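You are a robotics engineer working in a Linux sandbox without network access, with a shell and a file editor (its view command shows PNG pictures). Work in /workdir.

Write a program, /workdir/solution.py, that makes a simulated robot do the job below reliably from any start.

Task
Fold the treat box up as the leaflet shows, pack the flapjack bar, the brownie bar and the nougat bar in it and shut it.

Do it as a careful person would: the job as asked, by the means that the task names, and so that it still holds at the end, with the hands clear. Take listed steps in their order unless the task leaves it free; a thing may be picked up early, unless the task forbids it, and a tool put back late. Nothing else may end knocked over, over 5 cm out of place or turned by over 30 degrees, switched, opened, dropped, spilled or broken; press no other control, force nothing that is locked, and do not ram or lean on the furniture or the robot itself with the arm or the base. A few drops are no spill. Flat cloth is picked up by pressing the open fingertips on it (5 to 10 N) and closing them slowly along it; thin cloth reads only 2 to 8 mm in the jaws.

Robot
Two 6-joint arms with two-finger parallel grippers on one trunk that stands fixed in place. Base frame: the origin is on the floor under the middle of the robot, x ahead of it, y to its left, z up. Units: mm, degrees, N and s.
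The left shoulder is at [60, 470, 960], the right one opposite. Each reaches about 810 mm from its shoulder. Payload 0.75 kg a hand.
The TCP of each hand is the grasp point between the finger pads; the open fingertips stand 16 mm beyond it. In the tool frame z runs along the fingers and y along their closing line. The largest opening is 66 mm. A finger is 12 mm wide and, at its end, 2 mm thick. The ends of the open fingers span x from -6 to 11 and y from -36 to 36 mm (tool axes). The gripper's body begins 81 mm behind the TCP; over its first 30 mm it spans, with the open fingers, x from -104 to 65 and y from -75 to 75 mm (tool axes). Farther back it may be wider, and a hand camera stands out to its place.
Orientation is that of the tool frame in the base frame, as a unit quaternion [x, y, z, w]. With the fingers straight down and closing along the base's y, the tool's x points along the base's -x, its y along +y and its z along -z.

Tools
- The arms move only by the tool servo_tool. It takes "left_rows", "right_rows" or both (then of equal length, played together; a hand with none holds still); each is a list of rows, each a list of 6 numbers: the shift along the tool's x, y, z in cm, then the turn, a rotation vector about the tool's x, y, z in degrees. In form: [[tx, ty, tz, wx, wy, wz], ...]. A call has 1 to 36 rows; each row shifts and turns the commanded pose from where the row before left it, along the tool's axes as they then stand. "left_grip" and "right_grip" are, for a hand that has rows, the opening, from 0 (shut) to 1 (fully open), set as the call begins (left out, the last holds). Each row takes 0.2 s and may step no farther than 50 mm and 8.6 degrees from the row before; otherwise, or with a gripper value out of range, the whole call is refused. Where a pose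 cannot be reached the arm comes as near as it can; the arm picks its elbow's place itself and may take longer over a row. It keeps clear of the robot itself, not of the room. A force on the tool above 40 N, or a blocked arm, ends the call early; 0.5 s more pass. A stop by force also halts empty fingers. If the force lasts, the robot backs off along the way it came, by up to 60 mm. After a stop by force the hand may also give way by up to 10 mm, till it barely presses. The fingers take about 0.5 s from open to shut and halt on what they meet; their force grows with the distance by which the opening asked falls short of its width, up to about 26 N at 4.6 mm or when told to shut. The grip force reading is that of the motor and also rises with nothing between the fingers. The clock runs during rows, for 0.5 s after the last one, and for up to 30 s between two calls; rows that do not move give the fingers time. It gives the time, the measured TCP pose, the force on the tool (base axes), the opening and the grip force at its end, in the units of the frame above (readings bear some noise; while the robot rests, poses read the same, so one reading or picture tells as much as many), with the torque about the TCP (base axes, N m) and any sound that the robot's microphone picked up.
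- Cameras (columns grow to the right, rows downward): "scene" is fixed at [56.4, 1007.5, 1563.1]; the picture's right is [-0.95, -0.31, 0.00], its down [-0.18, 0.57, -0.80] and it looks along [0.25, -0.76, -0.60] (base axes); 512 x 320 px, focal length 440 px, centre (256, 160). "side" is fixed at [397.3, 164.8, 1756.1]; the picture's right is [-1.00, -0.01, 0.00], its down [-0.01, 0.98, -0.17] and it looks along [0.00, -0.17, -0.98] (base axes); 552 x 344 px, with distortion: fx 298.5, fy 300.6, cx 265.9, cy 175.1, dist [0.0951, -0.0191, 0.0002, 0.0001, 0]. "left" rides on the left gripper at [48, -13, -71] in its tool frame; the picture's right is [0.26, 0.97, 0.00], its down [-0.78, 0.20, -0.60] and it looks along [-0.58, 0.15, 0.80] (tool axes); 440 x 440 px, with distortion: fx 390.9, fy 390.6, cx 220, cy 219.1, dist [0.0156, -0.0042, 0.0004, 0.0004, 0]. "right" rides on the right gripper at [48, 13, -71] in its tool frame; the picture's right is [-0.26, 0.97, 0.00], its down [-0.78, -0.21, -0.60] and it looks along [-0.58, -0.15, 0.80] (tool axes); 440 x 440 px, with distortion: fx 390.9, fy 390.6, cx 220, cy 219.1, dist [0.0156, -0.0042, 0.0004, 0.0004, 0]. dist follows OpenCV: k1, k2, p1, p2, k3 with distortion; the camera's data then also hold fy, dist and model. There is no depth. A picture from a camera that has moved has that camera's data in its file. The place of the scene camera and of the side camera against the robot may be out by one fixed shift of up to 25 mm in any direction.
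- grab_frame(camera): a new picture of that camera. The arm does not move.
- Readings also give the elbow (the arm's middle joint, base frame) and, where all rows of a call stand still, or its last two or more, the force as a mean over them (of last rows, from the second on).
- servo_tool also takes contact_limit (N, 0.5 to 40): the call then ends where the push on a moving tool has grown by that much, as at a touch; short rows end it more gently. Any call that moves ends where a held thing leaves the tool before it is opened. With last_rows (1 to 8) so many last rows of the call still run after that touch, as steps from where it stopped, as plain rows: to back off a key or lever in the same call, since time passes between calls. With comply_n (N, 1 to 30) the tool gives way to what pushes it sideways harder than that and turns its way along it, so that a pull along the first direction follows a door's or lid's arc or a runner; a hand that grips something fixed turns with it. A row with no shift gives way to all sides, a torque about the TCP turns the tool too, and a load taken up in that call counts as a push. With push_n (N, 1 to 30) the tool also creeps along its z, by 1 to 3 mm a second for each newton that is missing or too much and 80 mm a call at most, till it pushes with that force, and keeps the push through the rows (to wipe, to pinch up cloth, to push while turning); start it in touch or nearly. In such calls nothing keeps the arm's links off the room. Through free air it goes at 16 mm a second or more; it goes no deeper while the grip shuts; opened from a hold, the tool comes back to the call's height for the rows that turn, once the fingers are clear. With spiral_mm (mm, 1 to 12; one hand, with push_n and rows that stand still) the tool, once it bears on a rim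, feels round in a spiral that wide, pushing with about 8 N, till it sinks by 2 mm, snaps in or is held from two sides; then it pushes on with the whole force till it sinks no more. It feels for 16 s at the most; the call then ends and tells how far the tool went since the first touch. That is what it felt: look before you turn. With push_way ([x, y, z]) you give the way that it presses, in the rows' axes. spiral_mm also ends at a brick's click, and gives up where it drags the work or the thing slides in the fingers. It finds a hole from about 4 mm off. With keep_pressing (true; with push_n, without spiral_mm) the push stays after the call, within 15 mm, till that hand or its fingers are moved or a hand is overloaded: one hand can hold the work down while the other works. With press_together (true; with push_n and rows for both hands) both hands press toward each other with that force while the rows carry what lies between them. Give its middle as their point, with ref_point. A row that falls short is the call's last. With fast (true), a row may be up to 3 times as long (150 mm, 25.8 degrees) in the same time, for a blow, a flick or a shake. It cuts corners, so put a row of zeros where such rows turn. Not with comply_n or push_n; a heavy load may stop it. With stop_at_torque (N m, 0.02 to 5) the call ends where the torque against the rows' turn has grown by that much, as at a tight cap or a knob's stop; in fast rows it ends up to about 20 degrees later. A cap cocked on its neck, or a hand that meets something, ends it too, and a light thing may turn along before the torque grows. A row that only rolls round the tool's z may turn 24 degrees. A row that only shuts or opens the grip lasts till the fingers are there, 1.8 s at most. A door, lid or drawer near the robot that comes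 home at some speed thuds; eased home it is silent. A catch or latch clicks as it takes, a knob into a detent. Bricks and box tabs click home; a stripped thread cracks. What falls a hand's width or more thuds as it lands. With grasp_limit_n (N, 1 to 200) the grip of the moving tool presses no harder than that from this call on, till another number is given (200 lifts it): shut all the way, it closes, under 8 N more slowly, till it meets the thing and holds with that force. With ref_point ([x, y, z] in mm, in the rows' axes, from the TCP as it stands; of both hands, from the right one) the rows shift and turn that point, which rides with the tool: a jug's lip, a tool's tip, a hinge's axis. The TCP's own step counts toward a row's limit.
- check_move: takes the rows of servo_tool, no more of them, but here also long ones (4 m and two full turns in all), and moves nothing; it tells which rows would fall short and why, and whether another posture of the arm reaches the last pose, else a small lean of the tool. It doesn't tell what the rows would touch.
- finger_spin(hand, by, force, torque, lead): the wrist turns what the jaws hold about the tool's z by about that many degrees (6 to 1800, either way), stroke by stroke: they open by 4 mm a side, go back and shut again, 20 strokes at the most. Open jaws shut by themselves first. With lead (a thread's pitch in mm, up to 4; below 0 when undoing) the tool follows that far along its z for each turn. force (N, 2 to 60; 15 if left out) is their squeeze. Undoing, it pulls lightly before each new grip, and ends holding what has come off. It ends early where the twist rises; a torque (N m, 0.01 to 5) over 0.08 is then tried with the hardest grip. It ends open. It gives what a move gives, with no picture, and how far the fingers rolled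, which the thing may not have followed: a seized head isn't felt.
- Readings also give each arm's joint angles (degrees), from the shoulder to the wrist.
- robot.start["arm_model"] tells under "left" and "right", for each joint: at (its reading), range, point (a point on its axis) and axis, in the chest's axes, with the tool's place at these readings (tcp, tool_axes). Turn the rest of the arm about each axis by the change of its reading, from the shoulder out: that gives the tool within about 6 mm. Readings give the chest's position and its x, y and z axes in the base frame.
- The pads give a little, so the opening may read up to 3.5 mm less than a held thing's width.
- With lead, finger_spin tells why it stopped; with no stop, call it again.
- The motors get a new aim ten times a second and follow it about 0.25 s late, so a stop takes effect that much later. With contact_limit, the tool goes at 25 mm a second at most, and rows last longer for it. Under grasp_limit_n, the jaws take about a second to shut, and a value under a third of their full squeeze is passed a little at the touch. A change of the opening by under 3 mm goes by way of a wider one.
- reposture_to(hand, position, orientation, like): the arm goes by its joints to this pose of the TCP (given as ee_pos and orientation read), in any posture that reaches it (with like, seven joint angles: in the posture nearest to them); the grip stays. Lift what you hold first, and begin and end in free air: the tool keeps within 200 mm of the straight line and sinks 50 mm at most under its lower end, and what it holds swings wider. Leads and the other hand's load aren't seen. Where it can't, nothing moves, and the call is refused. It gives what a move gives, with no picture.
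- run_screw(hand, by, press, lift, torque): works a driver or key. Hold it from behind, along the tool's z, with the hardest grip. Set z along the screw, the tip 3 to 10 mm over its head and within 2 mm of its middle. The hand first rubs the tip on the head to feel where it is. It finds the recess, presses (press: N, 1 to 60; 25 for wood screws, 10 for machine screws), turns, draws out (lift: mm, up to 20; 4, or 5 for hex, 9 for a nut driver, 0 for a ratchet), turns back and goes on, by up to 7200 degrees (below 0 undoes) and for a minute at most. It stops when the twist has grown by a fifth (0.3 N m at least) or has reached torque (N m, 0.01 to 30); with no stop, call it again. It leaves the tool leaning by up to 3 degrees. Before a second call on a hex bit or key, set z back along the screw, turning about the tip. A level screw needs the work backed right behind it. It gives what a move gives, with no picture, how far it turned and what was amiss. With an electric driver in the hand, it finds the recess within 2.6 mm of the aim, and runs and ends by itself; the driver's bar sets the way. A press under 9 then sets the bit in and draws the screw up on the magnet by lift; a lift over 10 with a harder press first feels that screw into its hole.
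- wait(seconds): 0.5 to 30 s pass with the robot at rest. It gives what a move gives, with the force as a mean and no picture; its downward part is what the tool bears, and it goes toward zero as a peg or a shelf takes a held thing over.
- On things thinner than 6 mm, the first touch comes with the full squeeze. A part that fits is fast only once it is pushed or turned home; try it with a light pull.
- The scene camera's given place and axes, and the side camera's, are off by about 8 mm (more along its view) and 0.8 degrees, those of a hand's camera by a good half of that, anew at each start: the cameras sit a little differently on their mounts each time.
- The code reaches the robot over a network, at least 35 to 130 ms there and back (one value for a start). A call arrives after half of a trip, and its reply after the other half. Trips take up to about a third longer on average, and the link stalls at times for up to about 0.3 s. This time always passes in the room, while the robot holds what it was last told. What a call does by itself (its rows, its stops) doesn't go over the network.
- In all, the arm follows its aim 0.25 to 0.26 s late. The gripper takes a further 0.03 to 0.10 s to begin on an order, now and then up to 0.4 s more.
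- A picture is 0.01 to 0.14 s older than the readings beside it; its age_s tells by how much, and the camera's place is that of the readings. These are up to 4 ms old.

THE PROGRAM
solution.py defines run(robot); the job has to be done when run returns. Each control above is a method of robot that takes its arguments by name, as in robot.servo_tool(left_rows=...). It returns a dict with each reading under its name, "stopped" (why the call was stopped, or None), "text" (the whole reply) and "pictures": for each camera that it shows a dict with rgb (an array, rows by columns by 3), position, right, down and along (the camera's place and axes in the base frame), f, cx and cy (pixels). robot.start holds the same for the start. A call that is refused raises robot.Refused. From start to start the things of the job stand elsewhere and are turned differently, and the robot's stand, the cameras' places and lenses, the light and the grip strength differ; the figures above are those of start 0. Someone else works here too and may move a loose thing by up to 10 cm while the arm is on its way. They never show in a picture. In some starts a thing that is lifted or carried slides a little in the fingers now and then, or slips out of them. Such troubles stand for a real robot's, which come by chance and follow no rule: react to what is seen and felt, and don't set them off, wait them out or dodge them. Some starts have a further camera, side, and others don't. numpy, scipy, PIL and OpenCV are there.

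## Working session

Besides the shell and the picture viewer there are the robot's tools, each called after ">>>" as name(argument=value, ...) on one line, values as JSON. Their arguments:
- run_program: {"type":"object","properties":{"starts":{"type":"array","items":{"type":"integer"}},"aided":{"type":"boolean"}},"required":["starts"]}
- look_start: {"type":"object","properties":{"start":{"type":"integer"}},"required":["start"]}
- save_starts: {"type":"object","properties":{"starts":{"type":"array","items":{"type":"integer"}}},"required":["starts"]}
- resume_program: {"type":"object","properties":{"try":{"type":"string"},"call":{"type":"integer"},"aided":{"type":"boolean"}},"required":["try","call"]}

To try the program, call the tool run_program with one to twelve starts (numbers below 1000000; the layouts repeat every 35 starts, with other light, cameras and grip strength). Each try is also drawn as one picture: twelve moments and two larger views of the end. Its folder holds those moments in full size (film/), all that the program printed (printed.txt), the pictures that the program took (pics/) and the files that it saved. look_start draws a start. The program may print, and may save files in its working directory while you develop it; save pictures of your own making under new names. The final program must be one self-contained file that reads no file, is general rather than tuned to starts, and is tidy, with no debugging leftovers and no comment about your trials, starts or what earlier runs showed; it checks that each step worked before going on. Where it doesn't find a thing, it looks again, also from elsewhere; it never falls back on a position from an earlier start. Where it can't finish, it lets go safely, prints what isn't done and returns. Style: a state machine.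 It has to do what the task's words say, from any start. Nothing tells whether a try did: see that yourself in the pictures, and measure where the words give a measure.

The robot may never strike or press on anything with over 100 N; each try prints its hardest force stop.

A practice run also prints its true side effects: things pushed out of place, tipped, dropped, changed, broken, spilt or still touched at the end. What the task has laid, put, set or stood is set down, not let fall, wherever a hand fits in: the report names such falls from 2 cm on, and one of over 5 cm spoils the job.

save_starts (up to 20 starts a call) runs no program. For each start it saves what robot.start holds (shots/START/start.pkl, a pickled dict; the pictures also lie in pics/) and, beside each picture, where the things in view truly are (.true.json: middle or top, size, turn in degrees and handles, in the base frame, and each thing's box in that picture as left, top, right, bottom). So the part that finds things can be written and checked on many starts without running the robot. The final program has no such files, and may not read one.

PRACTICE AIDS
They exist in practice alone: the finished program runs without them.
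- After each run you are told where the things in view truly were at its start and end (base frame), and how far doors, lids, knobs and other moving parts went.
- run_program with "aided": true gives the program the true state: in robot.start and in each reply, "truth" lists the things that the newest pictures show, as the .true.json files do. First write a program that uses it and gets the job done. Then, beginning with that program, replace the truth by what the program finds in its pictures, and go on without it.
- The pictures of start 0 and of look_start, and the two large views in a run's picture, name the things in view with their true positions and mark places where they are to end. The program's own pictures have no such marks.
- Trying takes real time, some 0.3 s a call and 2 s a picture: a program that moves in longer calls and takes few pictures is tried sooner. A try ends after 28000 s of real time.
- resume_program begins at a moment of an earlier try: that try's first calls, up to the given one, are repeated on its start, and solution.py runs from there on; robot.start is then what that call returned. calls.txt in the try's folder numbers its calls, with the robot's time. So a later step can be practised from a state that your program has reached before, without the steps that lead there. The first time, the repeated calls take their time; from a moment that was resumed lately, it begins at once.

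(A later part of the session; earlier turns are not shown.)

View /workdir/tmp/a.png

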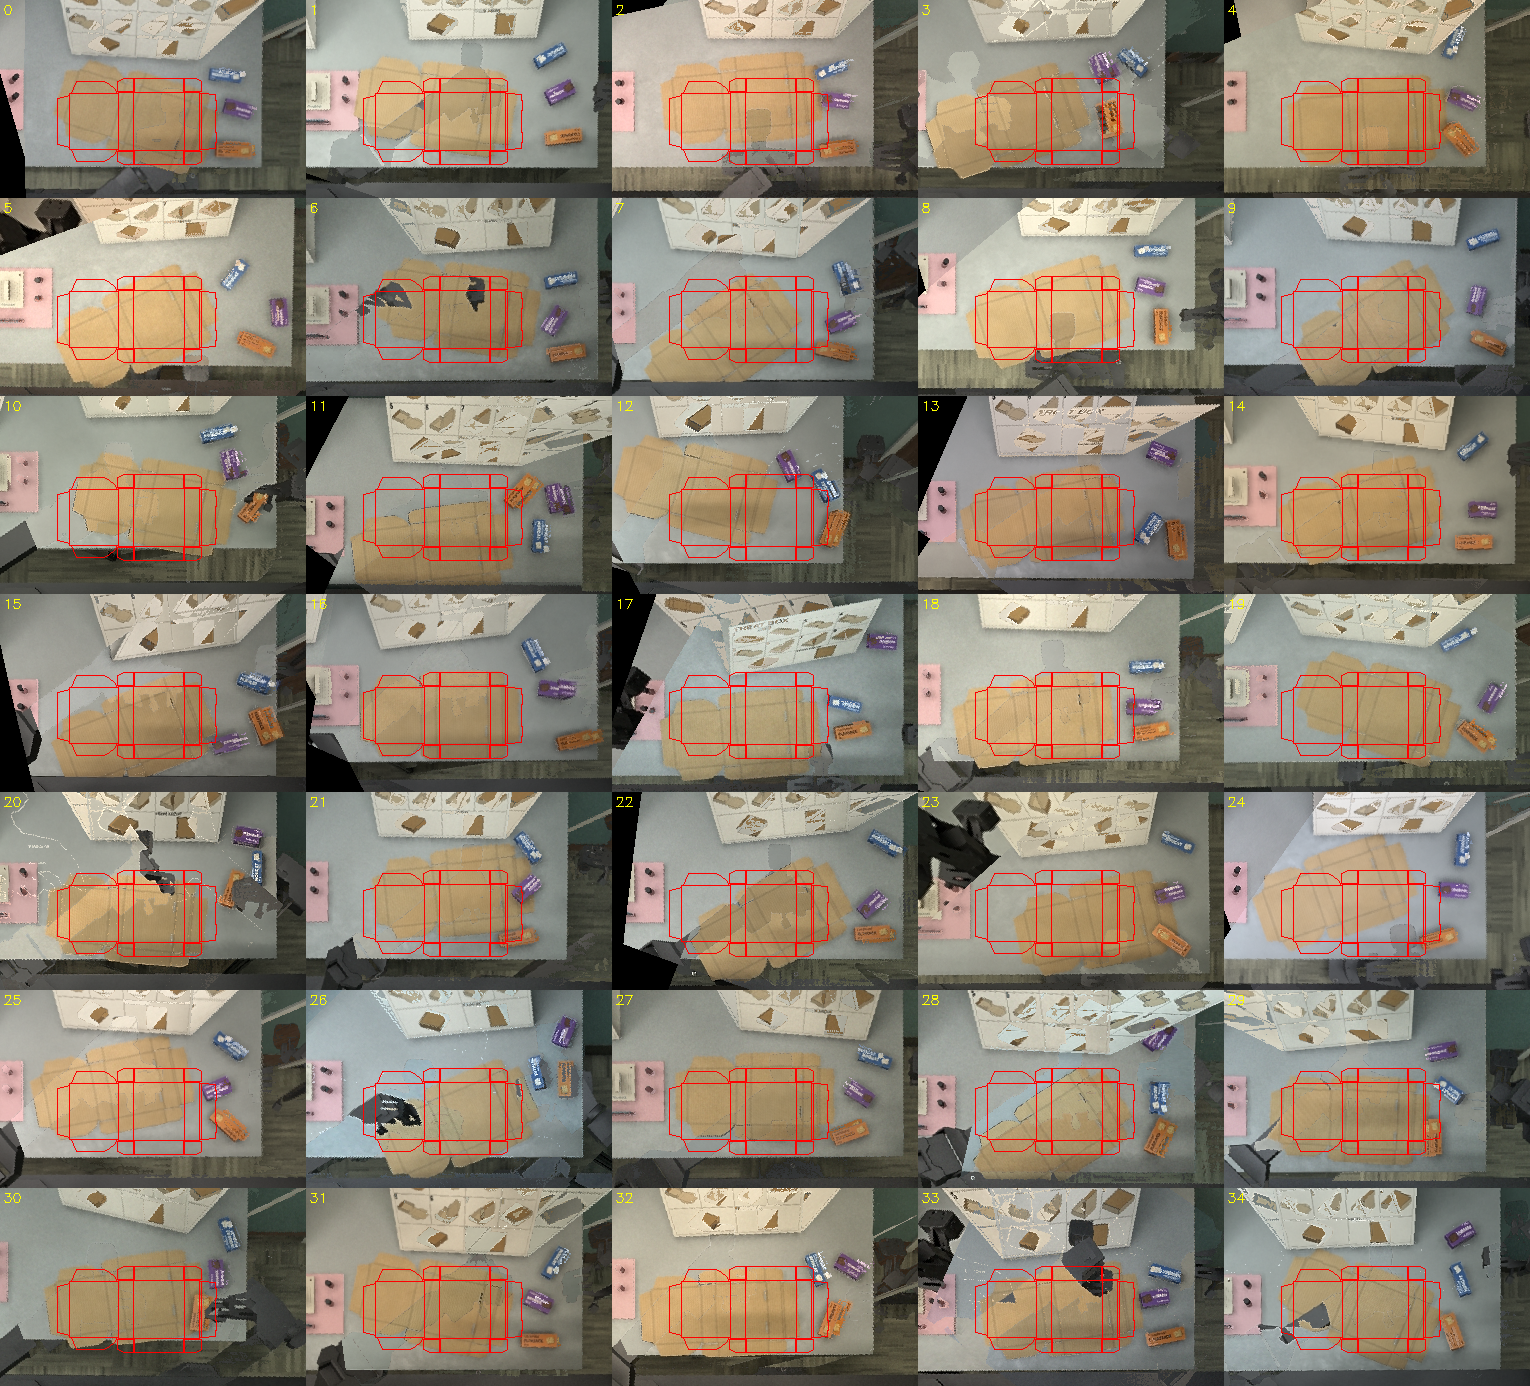

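```bash
cd /workdir; ls; wc -l src/*.py; cat src/kin.py src/motion.py
```

```text
geo_avg.py
mont.py
mosaic.py
o.sh
pics
runs
shots
solution.py
src
start0
t1.py
t10.py
t11.py
t12.py
t13.py
t14.py
t2.py
t3.py
t4.py
t5.py
t6.py
t7.py
t8.py
t9.py
tmp
   87 src/boxmodel.py
   34 src/dev0.py
   64 src/dev1.py
   49 src/dev2.py
  101 src/ears.py
  127 src/edges.py
  148 src/fold.py
   66 src/front.py
  119 src/kin.py
  104 src/lid.py
  165 src/motion.py
  122 src/picture.py
  161 src/rig.py
 1347 total
from collections import namedtuple
from itertools import product

import numpy as np
import cv2
from scipy.spatial.distance import cdist
from scipy.spatial.transform import Rotation as Rot

# ---------------------------------------------------------------- geometry

def rot_x(deg):
    c, s = np.cos(np.radians(deg)), np.sin(np.radians(deg))
    return np.array([[1, 0, 0], [0, c, -s], [0, s, c]])


def rot_y(deg):
    c, s = np.cos(np.radians(deg)), np.sin(np.radians(deg))
    return np.array([[c, 0, s], [0, 1, 0], [-s, 0, c]])


def rot_z(deg):
    c, s = np.cos(np.radians(deg)), np.sin(np.radians(deg))
    return np.array([[c, -s, 0], [s, c, 0], [0, 0, 1]])


def rot_vec(deg3):
    return cv2.Rodrigues(np.radians(np.asarray(deg3, float)))[0]


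def vec_of(R):
    return np.degrees(Rot.from_matrix(R).as_rotvec())


def unit(v):
    v = np.asarray(v, float)
    return v / max(np.linalg.norm(v), 1e-12)


def frame(p=(0, 0, 0), R=None):
    T = np.eye(4)
    T[:3, 3] = p
    if R is not None:
        T[:3, :3] = R
    return T


def inverse(T):
    return frame(-T[:3, :3].T @ T[:3, 3], T[:3, :3].T)


def apply(T, pts):
    return np.asarray(pts, float) @ T[:3, :3].T + T[:3, 3]


def wrap(deg):
    return (deg + 180.0) % 360.0 - 180.0


def blend(A, B, s):
    turn = vec_of(A[:3, :3].T @ B[:3, :3])
    return frame(A[:3, 3] + s * (B[:3, 3] - A[:3, 3]), A[:3, :3] @ rot_vec(s * turn))


def gap_between(A, B):
    return np.linalg.norm(A[:3, 3] - B[:3, 3]), np.linalg.norm(vec_of(A[:3, :3].T @ B[:3, :3]))


# ---------------------------------------------------------------- kinematics

UPPER_ARM = np.array([59.55, 0.0, 300.0])
FOREARM = 300.0
HAND = 199.74
JOINT_LOW = np.array([-175.0, -104.0, 2.0, -175.0, -105.0, -175.0])
JOINT_HIGH = np.array([175.0, 70.0, 178.0, 175.0, 126.0, 175.0])
JOINT_SIGN = {'left': np.array([-1, 1, 1, -1, 1, -1.0]), 'right': np.ones(6)}
SHOULDER = {'left': np.array([60.0, 470.0, 960.0]), 'right': np.array([60.0, -470.0, 960.0])}


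def read_joints(reply, hand):
    return np.delete(np.array(reply[hand + '_joint angles'], float), 2) * JOINT_SIGN[hand]


def arm_chain(shoulder, q):
    """The tool frame, and a point on and the direction of each joint's axis."""
    R0 = rot_z(q[0])
    R1 = R0 @ rot_y(q[1])
    elbow = shoulder + R1 @ UPPER_ARM
    R2 = R1 @ rot_y(q[2] - 90)
    wrist = elbow + R2[:, 0] * FOREARM
    R3 = R2 @ rot_x(q[3])
    R4 = R3 @ rot_y(q[4])
    tool = frame(wrist + R4[:, 0] * HAND, R4 @ rot_x(q[5]) @ rot_y(90))
    points = np.array([shoulder, shoulder, elbow, wrist, wrist, wrist])
    axes = np.array([R0[:, 2], R0[:, 1], R0[:, 1], R2[:, 0], R3[:, 1], R4[:, 0]])
    return tool, points, axes


def arm_joints(shoulder, T, near=None):
    """Joint angles for a tool frame (elbow up), or None where it is out of reach."""
    w = T[:3, 3] - HAND * T[:3, 2] - shoulder
    reach, upper = np.linalg.norm(w), np.linalg.norm(UPPER_ARM)
    if reach > upper + FOREARM - 1e-3:
        return None
    offset = np.degrees(np.arctan2(UPPER_ARM[0], UPPER_ARM[2]))
    at_shoulder = np.degrees(np.arccos((upper ** 2 + reach ** 2 - FOREARM ** 2) / (2 * upper * reach)))
    at_elbow = np.degrees(np.arccos((upper ** 2 + FOREARM ** 2 - reach ** 2) / (2 * upper * FOREARM)))
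    q0 = np.degrees(np.arctan2(w[1], w[0]))
    q1 = np.degrees(np.arctan2(np.hypot(w[0], w[1]), w[2])) - at_shoulder - offset
    q2 = 180 - at_elbow + offset
    W = (rot_z(q0) @ rot_y(q1 + q2 - 90)).T @ T[:3, :3] @ rot_y(-90)
    q4 = np.degrees(np.arccos(np.clip(W[0, 0], -1, 1)))
    q3 = np.degrees(np.arctan2(W[1, 0], -W[2, 0]))
    q5 = np.degrees(np.arctan2(W[0, 1], W[0, 2]))
    q = np.array([q0, q1, q2, q3, q4, q5])
    if near is not None:
        other = np.array([q0, q1, q2, wrap(q3 + 180), -q4, wrap(q5 + 180)])
        if np.abs(other - near).sum() < np.abs(q - near).sum():
            return other
    return q
from kin import *

# ---------------------------------------------------------------- arms

TABLE = 740.0
FULL_GAP = 66.0
TIP = np.array([3.5, 0.0, 16.4])                              # between the fingertips, tool frame
STIFFNESS = np.array([86.0, 305.0, 300.0, 80.0, 88.0, 20.0])  # N m per radian
NO_FORCE = (0.0, 0.0, 0.0)


class Trouble(Exception):
    """A step cannot go on as planned."""


def gravity_load(tool, points, axes):
    """Torque (N m) that the arm's own weight puts on each joint."""
    masses = [(2, 0.8, points[2]), (3, 0.6, (points[2] + points[3]) / 2), (6, 0.9, (points[3] + tool[:3, 3]) / 2)]
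    return sum(-0.00981 * kg * np.cross(axes, place - points)[:, 2] * (np.arange(6) < joints)
               for joints, kg, place in masses)


class Arm:
    """One soft arm: its readings, its commanded pose and what has been learnt of its errors."""

    def __init__(self, name, reply):
        self.name = name
        self.shoulder = SHOULDER[name]
        self.errors = np.zeros(15)      # shoulder shift, joint offsets, camera shift, camera turn
        self.lag = np.array([0.2, 0.72, 0.48, 0.13, 0.1, 0.33])   # degrees that a joint trails its aim
        self.sag = np.array([0.0, 0.13, 0.15, 0.2, 0.2, 0.0])     # degrees per N m of the arm's weight
        self.doubt = np.diag(np.r_[np.zeros(6), 0.05, 0.1, 0.14, 0.05, 0.05, 0.05, 0, 0.03, 0.05, 0.15, 0.15, 0] ** 2)
        self.read(reply)
        self.restart()

    def read(self, reply):
        q = read_joints(reply, self.name)
        tool, points, axes = arm_chain(self.shoulder, q)
        miss = np.array(reply[self.name + '_ee_pos']) - tool[:3, 3]
        J = np.radians(np.cross(axes[:3], tool[:3, 3] - points[:3])).T
        q[:3] += 0.6 * np.linalg.solve(J.T @ J + np.eye(3), J.T @ miss)
        self.q = q
        self.gap = reply[self.name + '_finger_gap']
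        self.squeeze = reply[self.name + '_grip_force']

    def restart(self, sunk=1.0):
        """Guess the commanded pose from the readings and the share of its sag by which the arm has sunk."""
        self.aim = self.q - sunk * self.sag * gravity_load(*arm_chain(self.shoulder, self.q))
        self.commanded = arm_chain(self.shoulder, self.aim)[0]
        self.pivot = self.commanded[:3, 3].copy()
        self.doubt[:6], self.doubt[:, :6] = 0, 0
        self.doubt[:6, :6] = np.diag([3.0, 3.0, 4.0, 0.5, 0.5, 0.5]) ** 2
        self.goal, self.goal_q = self.pose, self.q.copy()
        self.way, self.force, self.trim = np.zeros(6), np.zeros(3), np.zeros(3)

    def chain(self, q, errors=None):
        """Where the arm truly is at these readings."""
        errors = self.errors if errors is None else errors
        return arm_chain(self.shoulder + errors[:3], q + errors[3:9])

    @property
    def pose(self):
        return self.chain(self.q)[0]

    def joints_for(self, T):
        """The readings at which the tool truly is at T, or None."""
        q = arm_joints(self.shoulder + self.errors[:3], T)
        if q is None:
            return None
        q = q - self.errors[3:9]
        q[5] = wrap(q[5])
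        return None if (q < JOINT_LOW).any() or (q > JOINT_HIGH).any() else q

    def rows_to(self, T, force):
        """Rows that bring the tool to T while its tips press with that force."""
        q = self.joints_for(frame(self.trim) @ T)
        if q is None:
            raise Trouble('the %s arm cannot reach %s' % (self.name, np.round(T[:3, 3])))
        self.way = np.clip(self.way + (q - self.goal_q) / 0.05, -1, 1)
        self.goal, self.goal_q, self.force = T, q, np.asarray(force, float)
        tool, points, axes = arm_chain(self.shoulder, q)
        torque = np.cross(axes, apply(tool, TIP) - points) @ self.force / 1000
        self.aim = q + np.degrees(torque / STIFFNESS) + self.lag * self.way - self.sag * gravity_load(tool, points, axes)
        begin = self.commanded
        target = arm_chain(self.shoulder, np.clip(self.aim, JOINT_LOW + 0.3, JOINT_HIGH - 0.3))[0]
        far, turn = gap_between(begin, target)
        parts, rows = int(max(far / 49, turn / 8.5)) + 1, []
        for i in range(parts):
            there = blend(begin, target, (i + 1) / parts)
            step = inverse(self.commanded) @ there
            self.commanded = there
            rows.append([float(v) for v in np.r_[step[:3, 3] / 10, vec_of(step[:3, :3])]])
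        return rows

    def learn(self):
        """After a move through free air: refine the commanded pose, the joints' lag and their sag.

        Tells whether the arm was where it was expected.
        """
        tool, points, axes = arm_chain(self.shoulder, self.q)
        J = np.r_[np.radians(np.cross(axes, tool[:3, 3] - points)).T, axes.T]
        carried = np.eye(6)
        carried[:3, 3:] = np.radians(np.cross(np.eye(3), tool[:3, 3] - self.pivot)).T
        H = np.c_[carried, -J * self.way, J * gravity_load(tool, points, axes)]
        miss = J @ (self.q - self.goal_q)
        noise = np.diag([1.0, 1.0, 1.0, 0.4, 0.4, 0.4]) ** 2
        expected = miss @ np.linalg.solve(H @ self.doubt @ H.T + noise, miss) < 60
        if not expected:
            self.pivot, H[:, :6] = tool[:3, 3], np.eye(6)
            self.doubt[:6, :6] += 400 * noise
        gain = np.linalg.solve(H @ self.doubt @ H.T + noise, H @ self.doubt).T
        change = gain @ miss
        self.doubt -= gain @ H @ self.doubt
        self.doubt[:6, :6] += np.diag([0.1, 0.1, 0.1, 0.01, 0.01, 0.01]) ** 2
        self.commanded = frame(self.pivot + change[:3], rot_vec(change[3:6])) @ frame(-self.pivot) @ self.commanded
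        self.lag += change[6:12]
        self.sag += change[12:]
        return expected


# ---------------------------------------------------------------- the hand's shape

def hand_axes(along, closing):
    """The tool's axes with the fingers pointing along one direction and closing along another."""
    z = unit(along)
    y = unit(np.asarray(closing, float) - z * np.dot(closing, z))
    return np.array([np.cross(y, z), y, z]).T


def leaning(heading, lean, roll):
    """The tool's axes with the fingers pointing down and toward a heading; with no roll the camera is on top."""
    return rot_z(heading) @ rot_y(-lean) @ rot_x(180) @ rot_z(roll)


def finger_corners(side, gap, back=0.0):
    """Corners (tool frame) of a finger's section so far behind its tip."""
    return np.array([[x, side * (gap / 2 + y), TIP[2] - back]
                     for x in (-1.3 - 0.38 * back, 8.4 + 0.3 * back) for y in (0.096 * back, 2.5 + 0.42 * back)])


def finger_room(T, gap, points):
    """How far the nearest of some points is from the fingers."""
    x, y, z = apply(inverse(T), points).T
    back, out = TIP[2] - z, np.abs(y) - gap / 2
    return np.max([-back, back - 97, -1.3 - 0.38 * back - x, x - 8.4 - 0.3 * back,
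                   0.096 * back - out, out - 2.5 - 0.42 * back], axis=0).min(initial=100)


def tip_pose(place, R, side=0, gap=0.0):
    """The tool pose with the lowest corner of a fingertip (side 0: of both) at the height of a place, right over it."""
    corners = np.concatenate([finger_corners(s, gap) for s in ((side,) if side else (1, -1))]) @ R.T
    middle = R @ (TIP + [0, side * gap / 2, 0])
    return frame(np.asarray(place, float) - [middle[0], middle[1], corners[:, 2].min()], R)


HAND_BALLS = np.array([[0, 57, -99, 18], [0, -57, -99, 18], [0, 25, -103, 24], [0, -25, -103, 24],
                       [-80, 0, -105, 27], [-45, 0, -115, 24], [50, 13, -82, 17], [50, -13, -82, 17],
                       [0, 0, -140, 36], [0, 0, -175, 34]], float)


def arm_balls(arm, q):
    """Balls (centre and radius) that hold the hand, but for its fingertips, and the forearm."""
    tool, points, _ = arm.chain(q)
    forearm = points[3] + np.linspace(0, 1, 7)[:, None] * (points[2] - points[3])
    return np.c_[np.r_[apply(tool, HAND_BALLS[:, :3]), forearm], np.r_[HAND_BALLS[:, 3], np.full(7, 34.0)]]
```

```bash
cd /workdir; cat src/boxmodel.py src/rig.py
```

```text
from motion import *

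# ---------------------------------------------------------------- the box
# Box frame: origin in the middle of the base's card, x toward the right side, y toward the lid.

CARD = 3.0


def mirrored(outline):
    return [(-x, y) for x, y in outline[::-1]]


def both_halves(half):
    return half + mirrored(half)


def box_panels():
    """For each panel of the flat blank: its parent, its hinge (x toward the parent) and its outline."""
    panels = {'base': (None, (0, 0), 0, both_halves([(96.5, -86.6), (96.5, 86.6)])),
              'front wall': ('base', (0, -86.6), 90, both_halves([(98, -134.6), (98, -86.6)])),
              'wall top': ('front wall', (0, -134.6), 90, both_halves([(93.7, -141.4), (93.7, -134.6)])),
              'inner wall': ('wall top', (0, -141.4), 90, both_halves(
                  [(35.3, -187.5), (37, -190.5), (69, -190.5), (70.7, -187.5), (90.7, -187.5), (93.3, -141.4)])),
              'back wall': ('base', (0, 86.6), -90, both_halves([(96.5, 86.6), (96.5, 134.7)])),
              'lid': ('back wall', (0, 134.7), -90, both_halves([(91.9, 134.7), (91.9, 297.7)])),
              'lid flap': ('lid', (0, 297.7), -90, both_halves([(88, 297.7), (77, 337.5)]))}
    for hand, s in (('right', 1), ('left', -1)):
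        for name, parent, (x, y), heading, outline in (
                ('side', 'base', (96.5, 0), 90 + 90 * s, [(96.5, -84), (144.7, -84), (144.7, 84), (96.5, 84)]),
                ('front ear', hand + ' side', (121.2, -83.2), 90,
                 [(99.7, -143.2), (132.7, -143.2), (142.7, -123.2), (142.7, -83.2), (99.7, -83.2)]),
                ('back ear', hand + ' side', (121.2, 83.2), -90,
                 [(99.7, 83.2), (142.7, 83.2), (142.7, 118.3), (132.7, 138.3), (99.7, 138.3)]),
                ('lid wing', 'lid', (91.9, 230), 90 + 90 * s,
                 [(91.9, 141), (98.5, 142.5), (110, 149.5), (122, 166), (132, 186), (132, 275), (91.9, 291)])):
            panels[hand + ' ' + name] = (parent, (s * x, y), heading, outline if s > 0 else mirrored(outline))
    return {name: Panel(parent, frame([*hinge, 0], rot_z(heading)), np.c_[np.array(outline, float), np.zeros(len(outline))])
            for name, (parent, hinge, heading, outline) in panels.items()}


Panel = namedtuple('Panel', 'parent hinge outline')
PANELS = box_panels()
CREASES = list(PANELS)[1:]


def panel_frames(pose, angles):
    """For each panel, the frame that takes its flat outline to where it is."""
    frames = {'base': pose}
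    for name in CREASES:
        parent, hinge, _ = PANELS[name]
        frames[name] = frames[parent] @ hinge @ frame(R=rot_y(angles[name])) @ inverse(hinge)
    return frames


def panel_length(name):
    return -apply(inverse(PANELS[name].hinge), PANELS[name].outline)[:, 0].min()


def spread_points(outline, step=15.0):
    """Points along an outline and along smaller copies of it."""
    rings = [outline.mean(0) + share * (outline - outline.mean(0)) for share in (1, 0.66, 0.33)]
    return np.concatenate([np.linspace(a, b, int(np.linalg.norm(b - a) / step) + 1, endpoint=False)
                           for ring in rings for a, b in zip(ring, np.roll(ring, -1, 0))])


PANEL_POINTS = {name: spread_points(panel.outline) for name, panel in PANELS.items()}


class Box:
    """Where the box is thought to lie and how far each crease is folded."""

    def __init__(self):
        self.place = np.zeros(3)        # x, y and turn
        self.angles = dict.fromkeys(CREASES, 0.0)

    @property
    def pose(self):
        return frame([self.place[0], self.place[1], TABLE + CARD / 2], rot_z(self.place[2]))

    def hinge(self, name):
        return panel_frames(self.pose, self.angles)[PANELS[name].parent] @ PANELS[name].hinge

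    def raised_points(self, **changes):
        """Points on the panels that are off the table."""
        frames = panel_frames(self.pose, {**self.angles, **changes})
        points = np.concatenate([apply(frames[name], PANEL_POINTS[name]) for name in PANELS])
        return points[points[:, 2] > TABLE + 12]
from boxmodel import *

# ---------------------------------------------------------------- moving

CRUISE = TABLE + 95.0       # height of the fingertips on the way from place to place
NOTHING = np.zeros((0, 4))


def lifted(T, by):
    return frame([0, 0, by]) @ T


def as_balls(points, radius=2.0):
    return np.c_[points, np.full(len(points), radius)]


def swept(arm, poses):
    """The room that an arm takes up in a run of poses."""
    return np.concatenate([arm_balls(arm, arm.joints_for(T)) for T in poses]) + [0, 0, 0, 8]


class Rig:
    """Both arms, and what they have to keep clear of."""

    def __init__(self, robot):
        self.robot = robot
        self.left, self.right = self.arms = [Arm(name, robot.start) for name in ('left', 'right')]
        self.leaflet = np.zeros((0, 3))     # points on the leaflet's face
        self.sounds = ''

    def other(self, arm):
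        return self.right if arm is self.left else self.left

    def take(self, reply):
        for arm in self.arms:
            arm.read(reply)
        self.slipped = 'held thing' in (reply['stopped'] or '')
        self.sounds += ''.join(line for line in reply['text'].splitlines() if line.startswith('heard'))

    def wait(self, seconds):
        before = [arm.pose for arm in self.arms]
        self.take(self.robot.wait(seconds=float(seconds)))
        for arm, pose in zip(self.arms, before):
            if gap_between(pose, arm.pose)[0] > 5:
                arm.restart(0.4)

    def play(self, runs, **options):
        """Take each arm through its run of poses and forces, a row each. Tells whether there was no stop."""
        for arm, run in runs.items():
            if any(arm.joints_for(frame(arm.trim) @ T) is None for T, _ in run):
                raise Trouble('the %s arm cannot reach %s' % (arm.name, np.round(run[-1][0][:3, 3])))
        rows = {arm: [row for T, force in run for row in arm.rows_to(T, force)] for arm, run in runs.items()}
        count = max(map(len, rows.values()))
        for i in range(0, count, 36):
            reply = self.robot.servo_tool(**options, **{
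                arm.name + '_rows': (rows[arm] + [[0.0] * 6] * count)[i:min(i + 36, count)] for arm in runs})
            self.take(reply)
            if reply['stopped']:
                for arm in self.arms:
                    arm.restart()
                return False
        return True

    def move(self, arm, *targets, step=25.0, turn=7.0, force=NO_FORCE, still=0, gap=None, **options):
        """Go in straight lines through the targets, the push of the fingertips changing to the force given."""
        poses, last = [], arm.goal
        for T in targets:
            far, angle = gap_between(last, T)
            parts = int(max(far / step, angle / turn) - 1e-6) + 1
            poses += [blend(last, T, (i + 1) / parts) for i in range(parts)]
            last = T
        change = np.asarray(force, float) - arm.force
        ramp = int(np.linalg.norm(change) / 8) + 1
        poses += [last] * (max(ramp - len(poses), 0) + still)
        if gap is not None:
            options[arm.name + '_grip'] = float(np.clip(gap / FULL_GAP, 0, 1))
        return self.play({arm: [(T, arm.force + change * min(1, (i + 1) / ramp)) for i, T in enumerate(poses)]}, **options)

    def work(self, arm, *targets, **options):
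        """A move that goes on where card slides in the jaws. Such a stop also ends the other hand's push."""
        other = self.other(arm)
        pose, force = other.goal, other.force
        for _ in range(3):
            if self.move(arm, *targets, **options):
                return True
            if not self.slipped or (force.any() and not self.move(other, pose, force=force)):
                break
            targets = targets[-1:]
        return False

    def settle(self, arm, within=0.8):
        """In free air: work off what the tool lacks of its goal."""
        for _ in range(3):
            lack = apply(arm.goal, TIP) - apply(arm.pose, TIP)
            if not within < np.linalg.norm(lack) < 10:
                return
            arm.trim = arm.trim + 0.8 * lack
            self.move(arm)

    def room(self, arm, q, obstacles):
        """How far the hand and forearm keep from the table, the stand, the leaflet and further obstacles (balls)."""
        balls = arm_balls(arm, q)
        others = np.r_[as_balls(self.leaflet, 10), obstacles]
        gaps = np.c_[balls[:, 2] - TABLE - CARD, np.hypot(np.maximum(balls[:, 0] - 200, 0), np.maximum(balls[:, 2] - 835, 0)),
                     cdist(balls[:, :3], others[:, :3]) - others[:, 3]]
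        return (gaps.min(1) - balls[:, 3]).min()

    def strain(self, arm, poses, obstacles=NOTHING):
        """How near a run of poses comes to the arm's limits and to obstacles: 0 is easy, inf is impossible."""
        worst, last = 0.0, None
        for T in poses:
            q = arm.joints_for(T)
            if q is None or (last is not None and np.abs(q - last).max() > 100):
                return np.inf
            margins = [(67 - q[1]) / 8, (q[2] - 22) / 15, (q[4] - 10) / 20, (122 - q[4]) / 10,
                       (150 - abs(q[3])) / 40, (170 - abs(q[5])) / 25]
            if min(margins) >= 0:
                margins.append(self.room(arm, q, obstacles) / 15)
            if min(margins) < 0:
                return np.inf
            worst, last = max(worst, (np.maximum(1 - np.array(margins), 0) ** 2).sum()), q
        return worst

    def easiest(self, arm, ways, obstacles=NOTHING):
        """Of some ways (cost, poses), the poses of the one that suits the arm best."""
        best, least = None, np.inf
        for cost, poses in sorted(ways, key=lambda way: way[0]):
            if cost >= least:
                break
            cost += self.strain(arm, [lifted(poses[0], max(CRUISE - poses[0][2, 3] + 15, 0)), *poses], obstacles)
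            if cost < least:
                best, least = poses, cost
        if best is None:
            raise Trouble('the %s arm finds no posture for its move' % arm.name)
        return best

    def travel(self, arm, T, gap=None, height=CRUISE):
        """Go up, across by the joints and down to T."""
        arm.trim = np.zeros(3)
        ends = [lifted(X, max(height - apply(X, TIP)[2], 0)) for X in (arm.goal, T)]
        begin, end = [arm.joints_for(X) for X in ends]
        if begin is None or end is None:
            raise Trouble('the %s arm has no way to %s' % (arm.name, np.round(T[:3, 3])))
        parts = int(np.max(np.abs(end - begin) / [4, 5, 5, 7, 7, 7])) + 1
        way = [arm.chain(begin + (end - begin) * (i + 1) / parts)[0] for i in range(parts)]
        way = [lifted(X, max(height - apply(X, TIP)[2], 0)) for X in way]
        if gap_between(arm.goal, ends[0])[0] > 20:
            self.move(arm, ends[0])
            if not arm.learn():
                self.note('UNEXPECTED up %s %s' % (arm.q - arm.goal_q, arm.q), arm)
        if not self.move(arm, ends[0], *way, T, step=45, turn=8, gap=gap):
            raise Trouble('the %s arm met something on its way' % arm.name)
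        if not arm.learn():
            self.note('UNEXPECTED %s %s' % (arm.q - arm.goal_q, arm.q), arm)
            self.move(arm, T)

    def park(self, arm, height=CRUISE):
        side = np.sign(arm.shoulder[1])
        rest = arm.chain(np.array([-side * 12.0, 5, 85, 0, 75, 0]))[0]
        if gap_between(arm.goal, rest)[0] > 30:
            self.travel(arm, rest, FULL_GAP, height)
```

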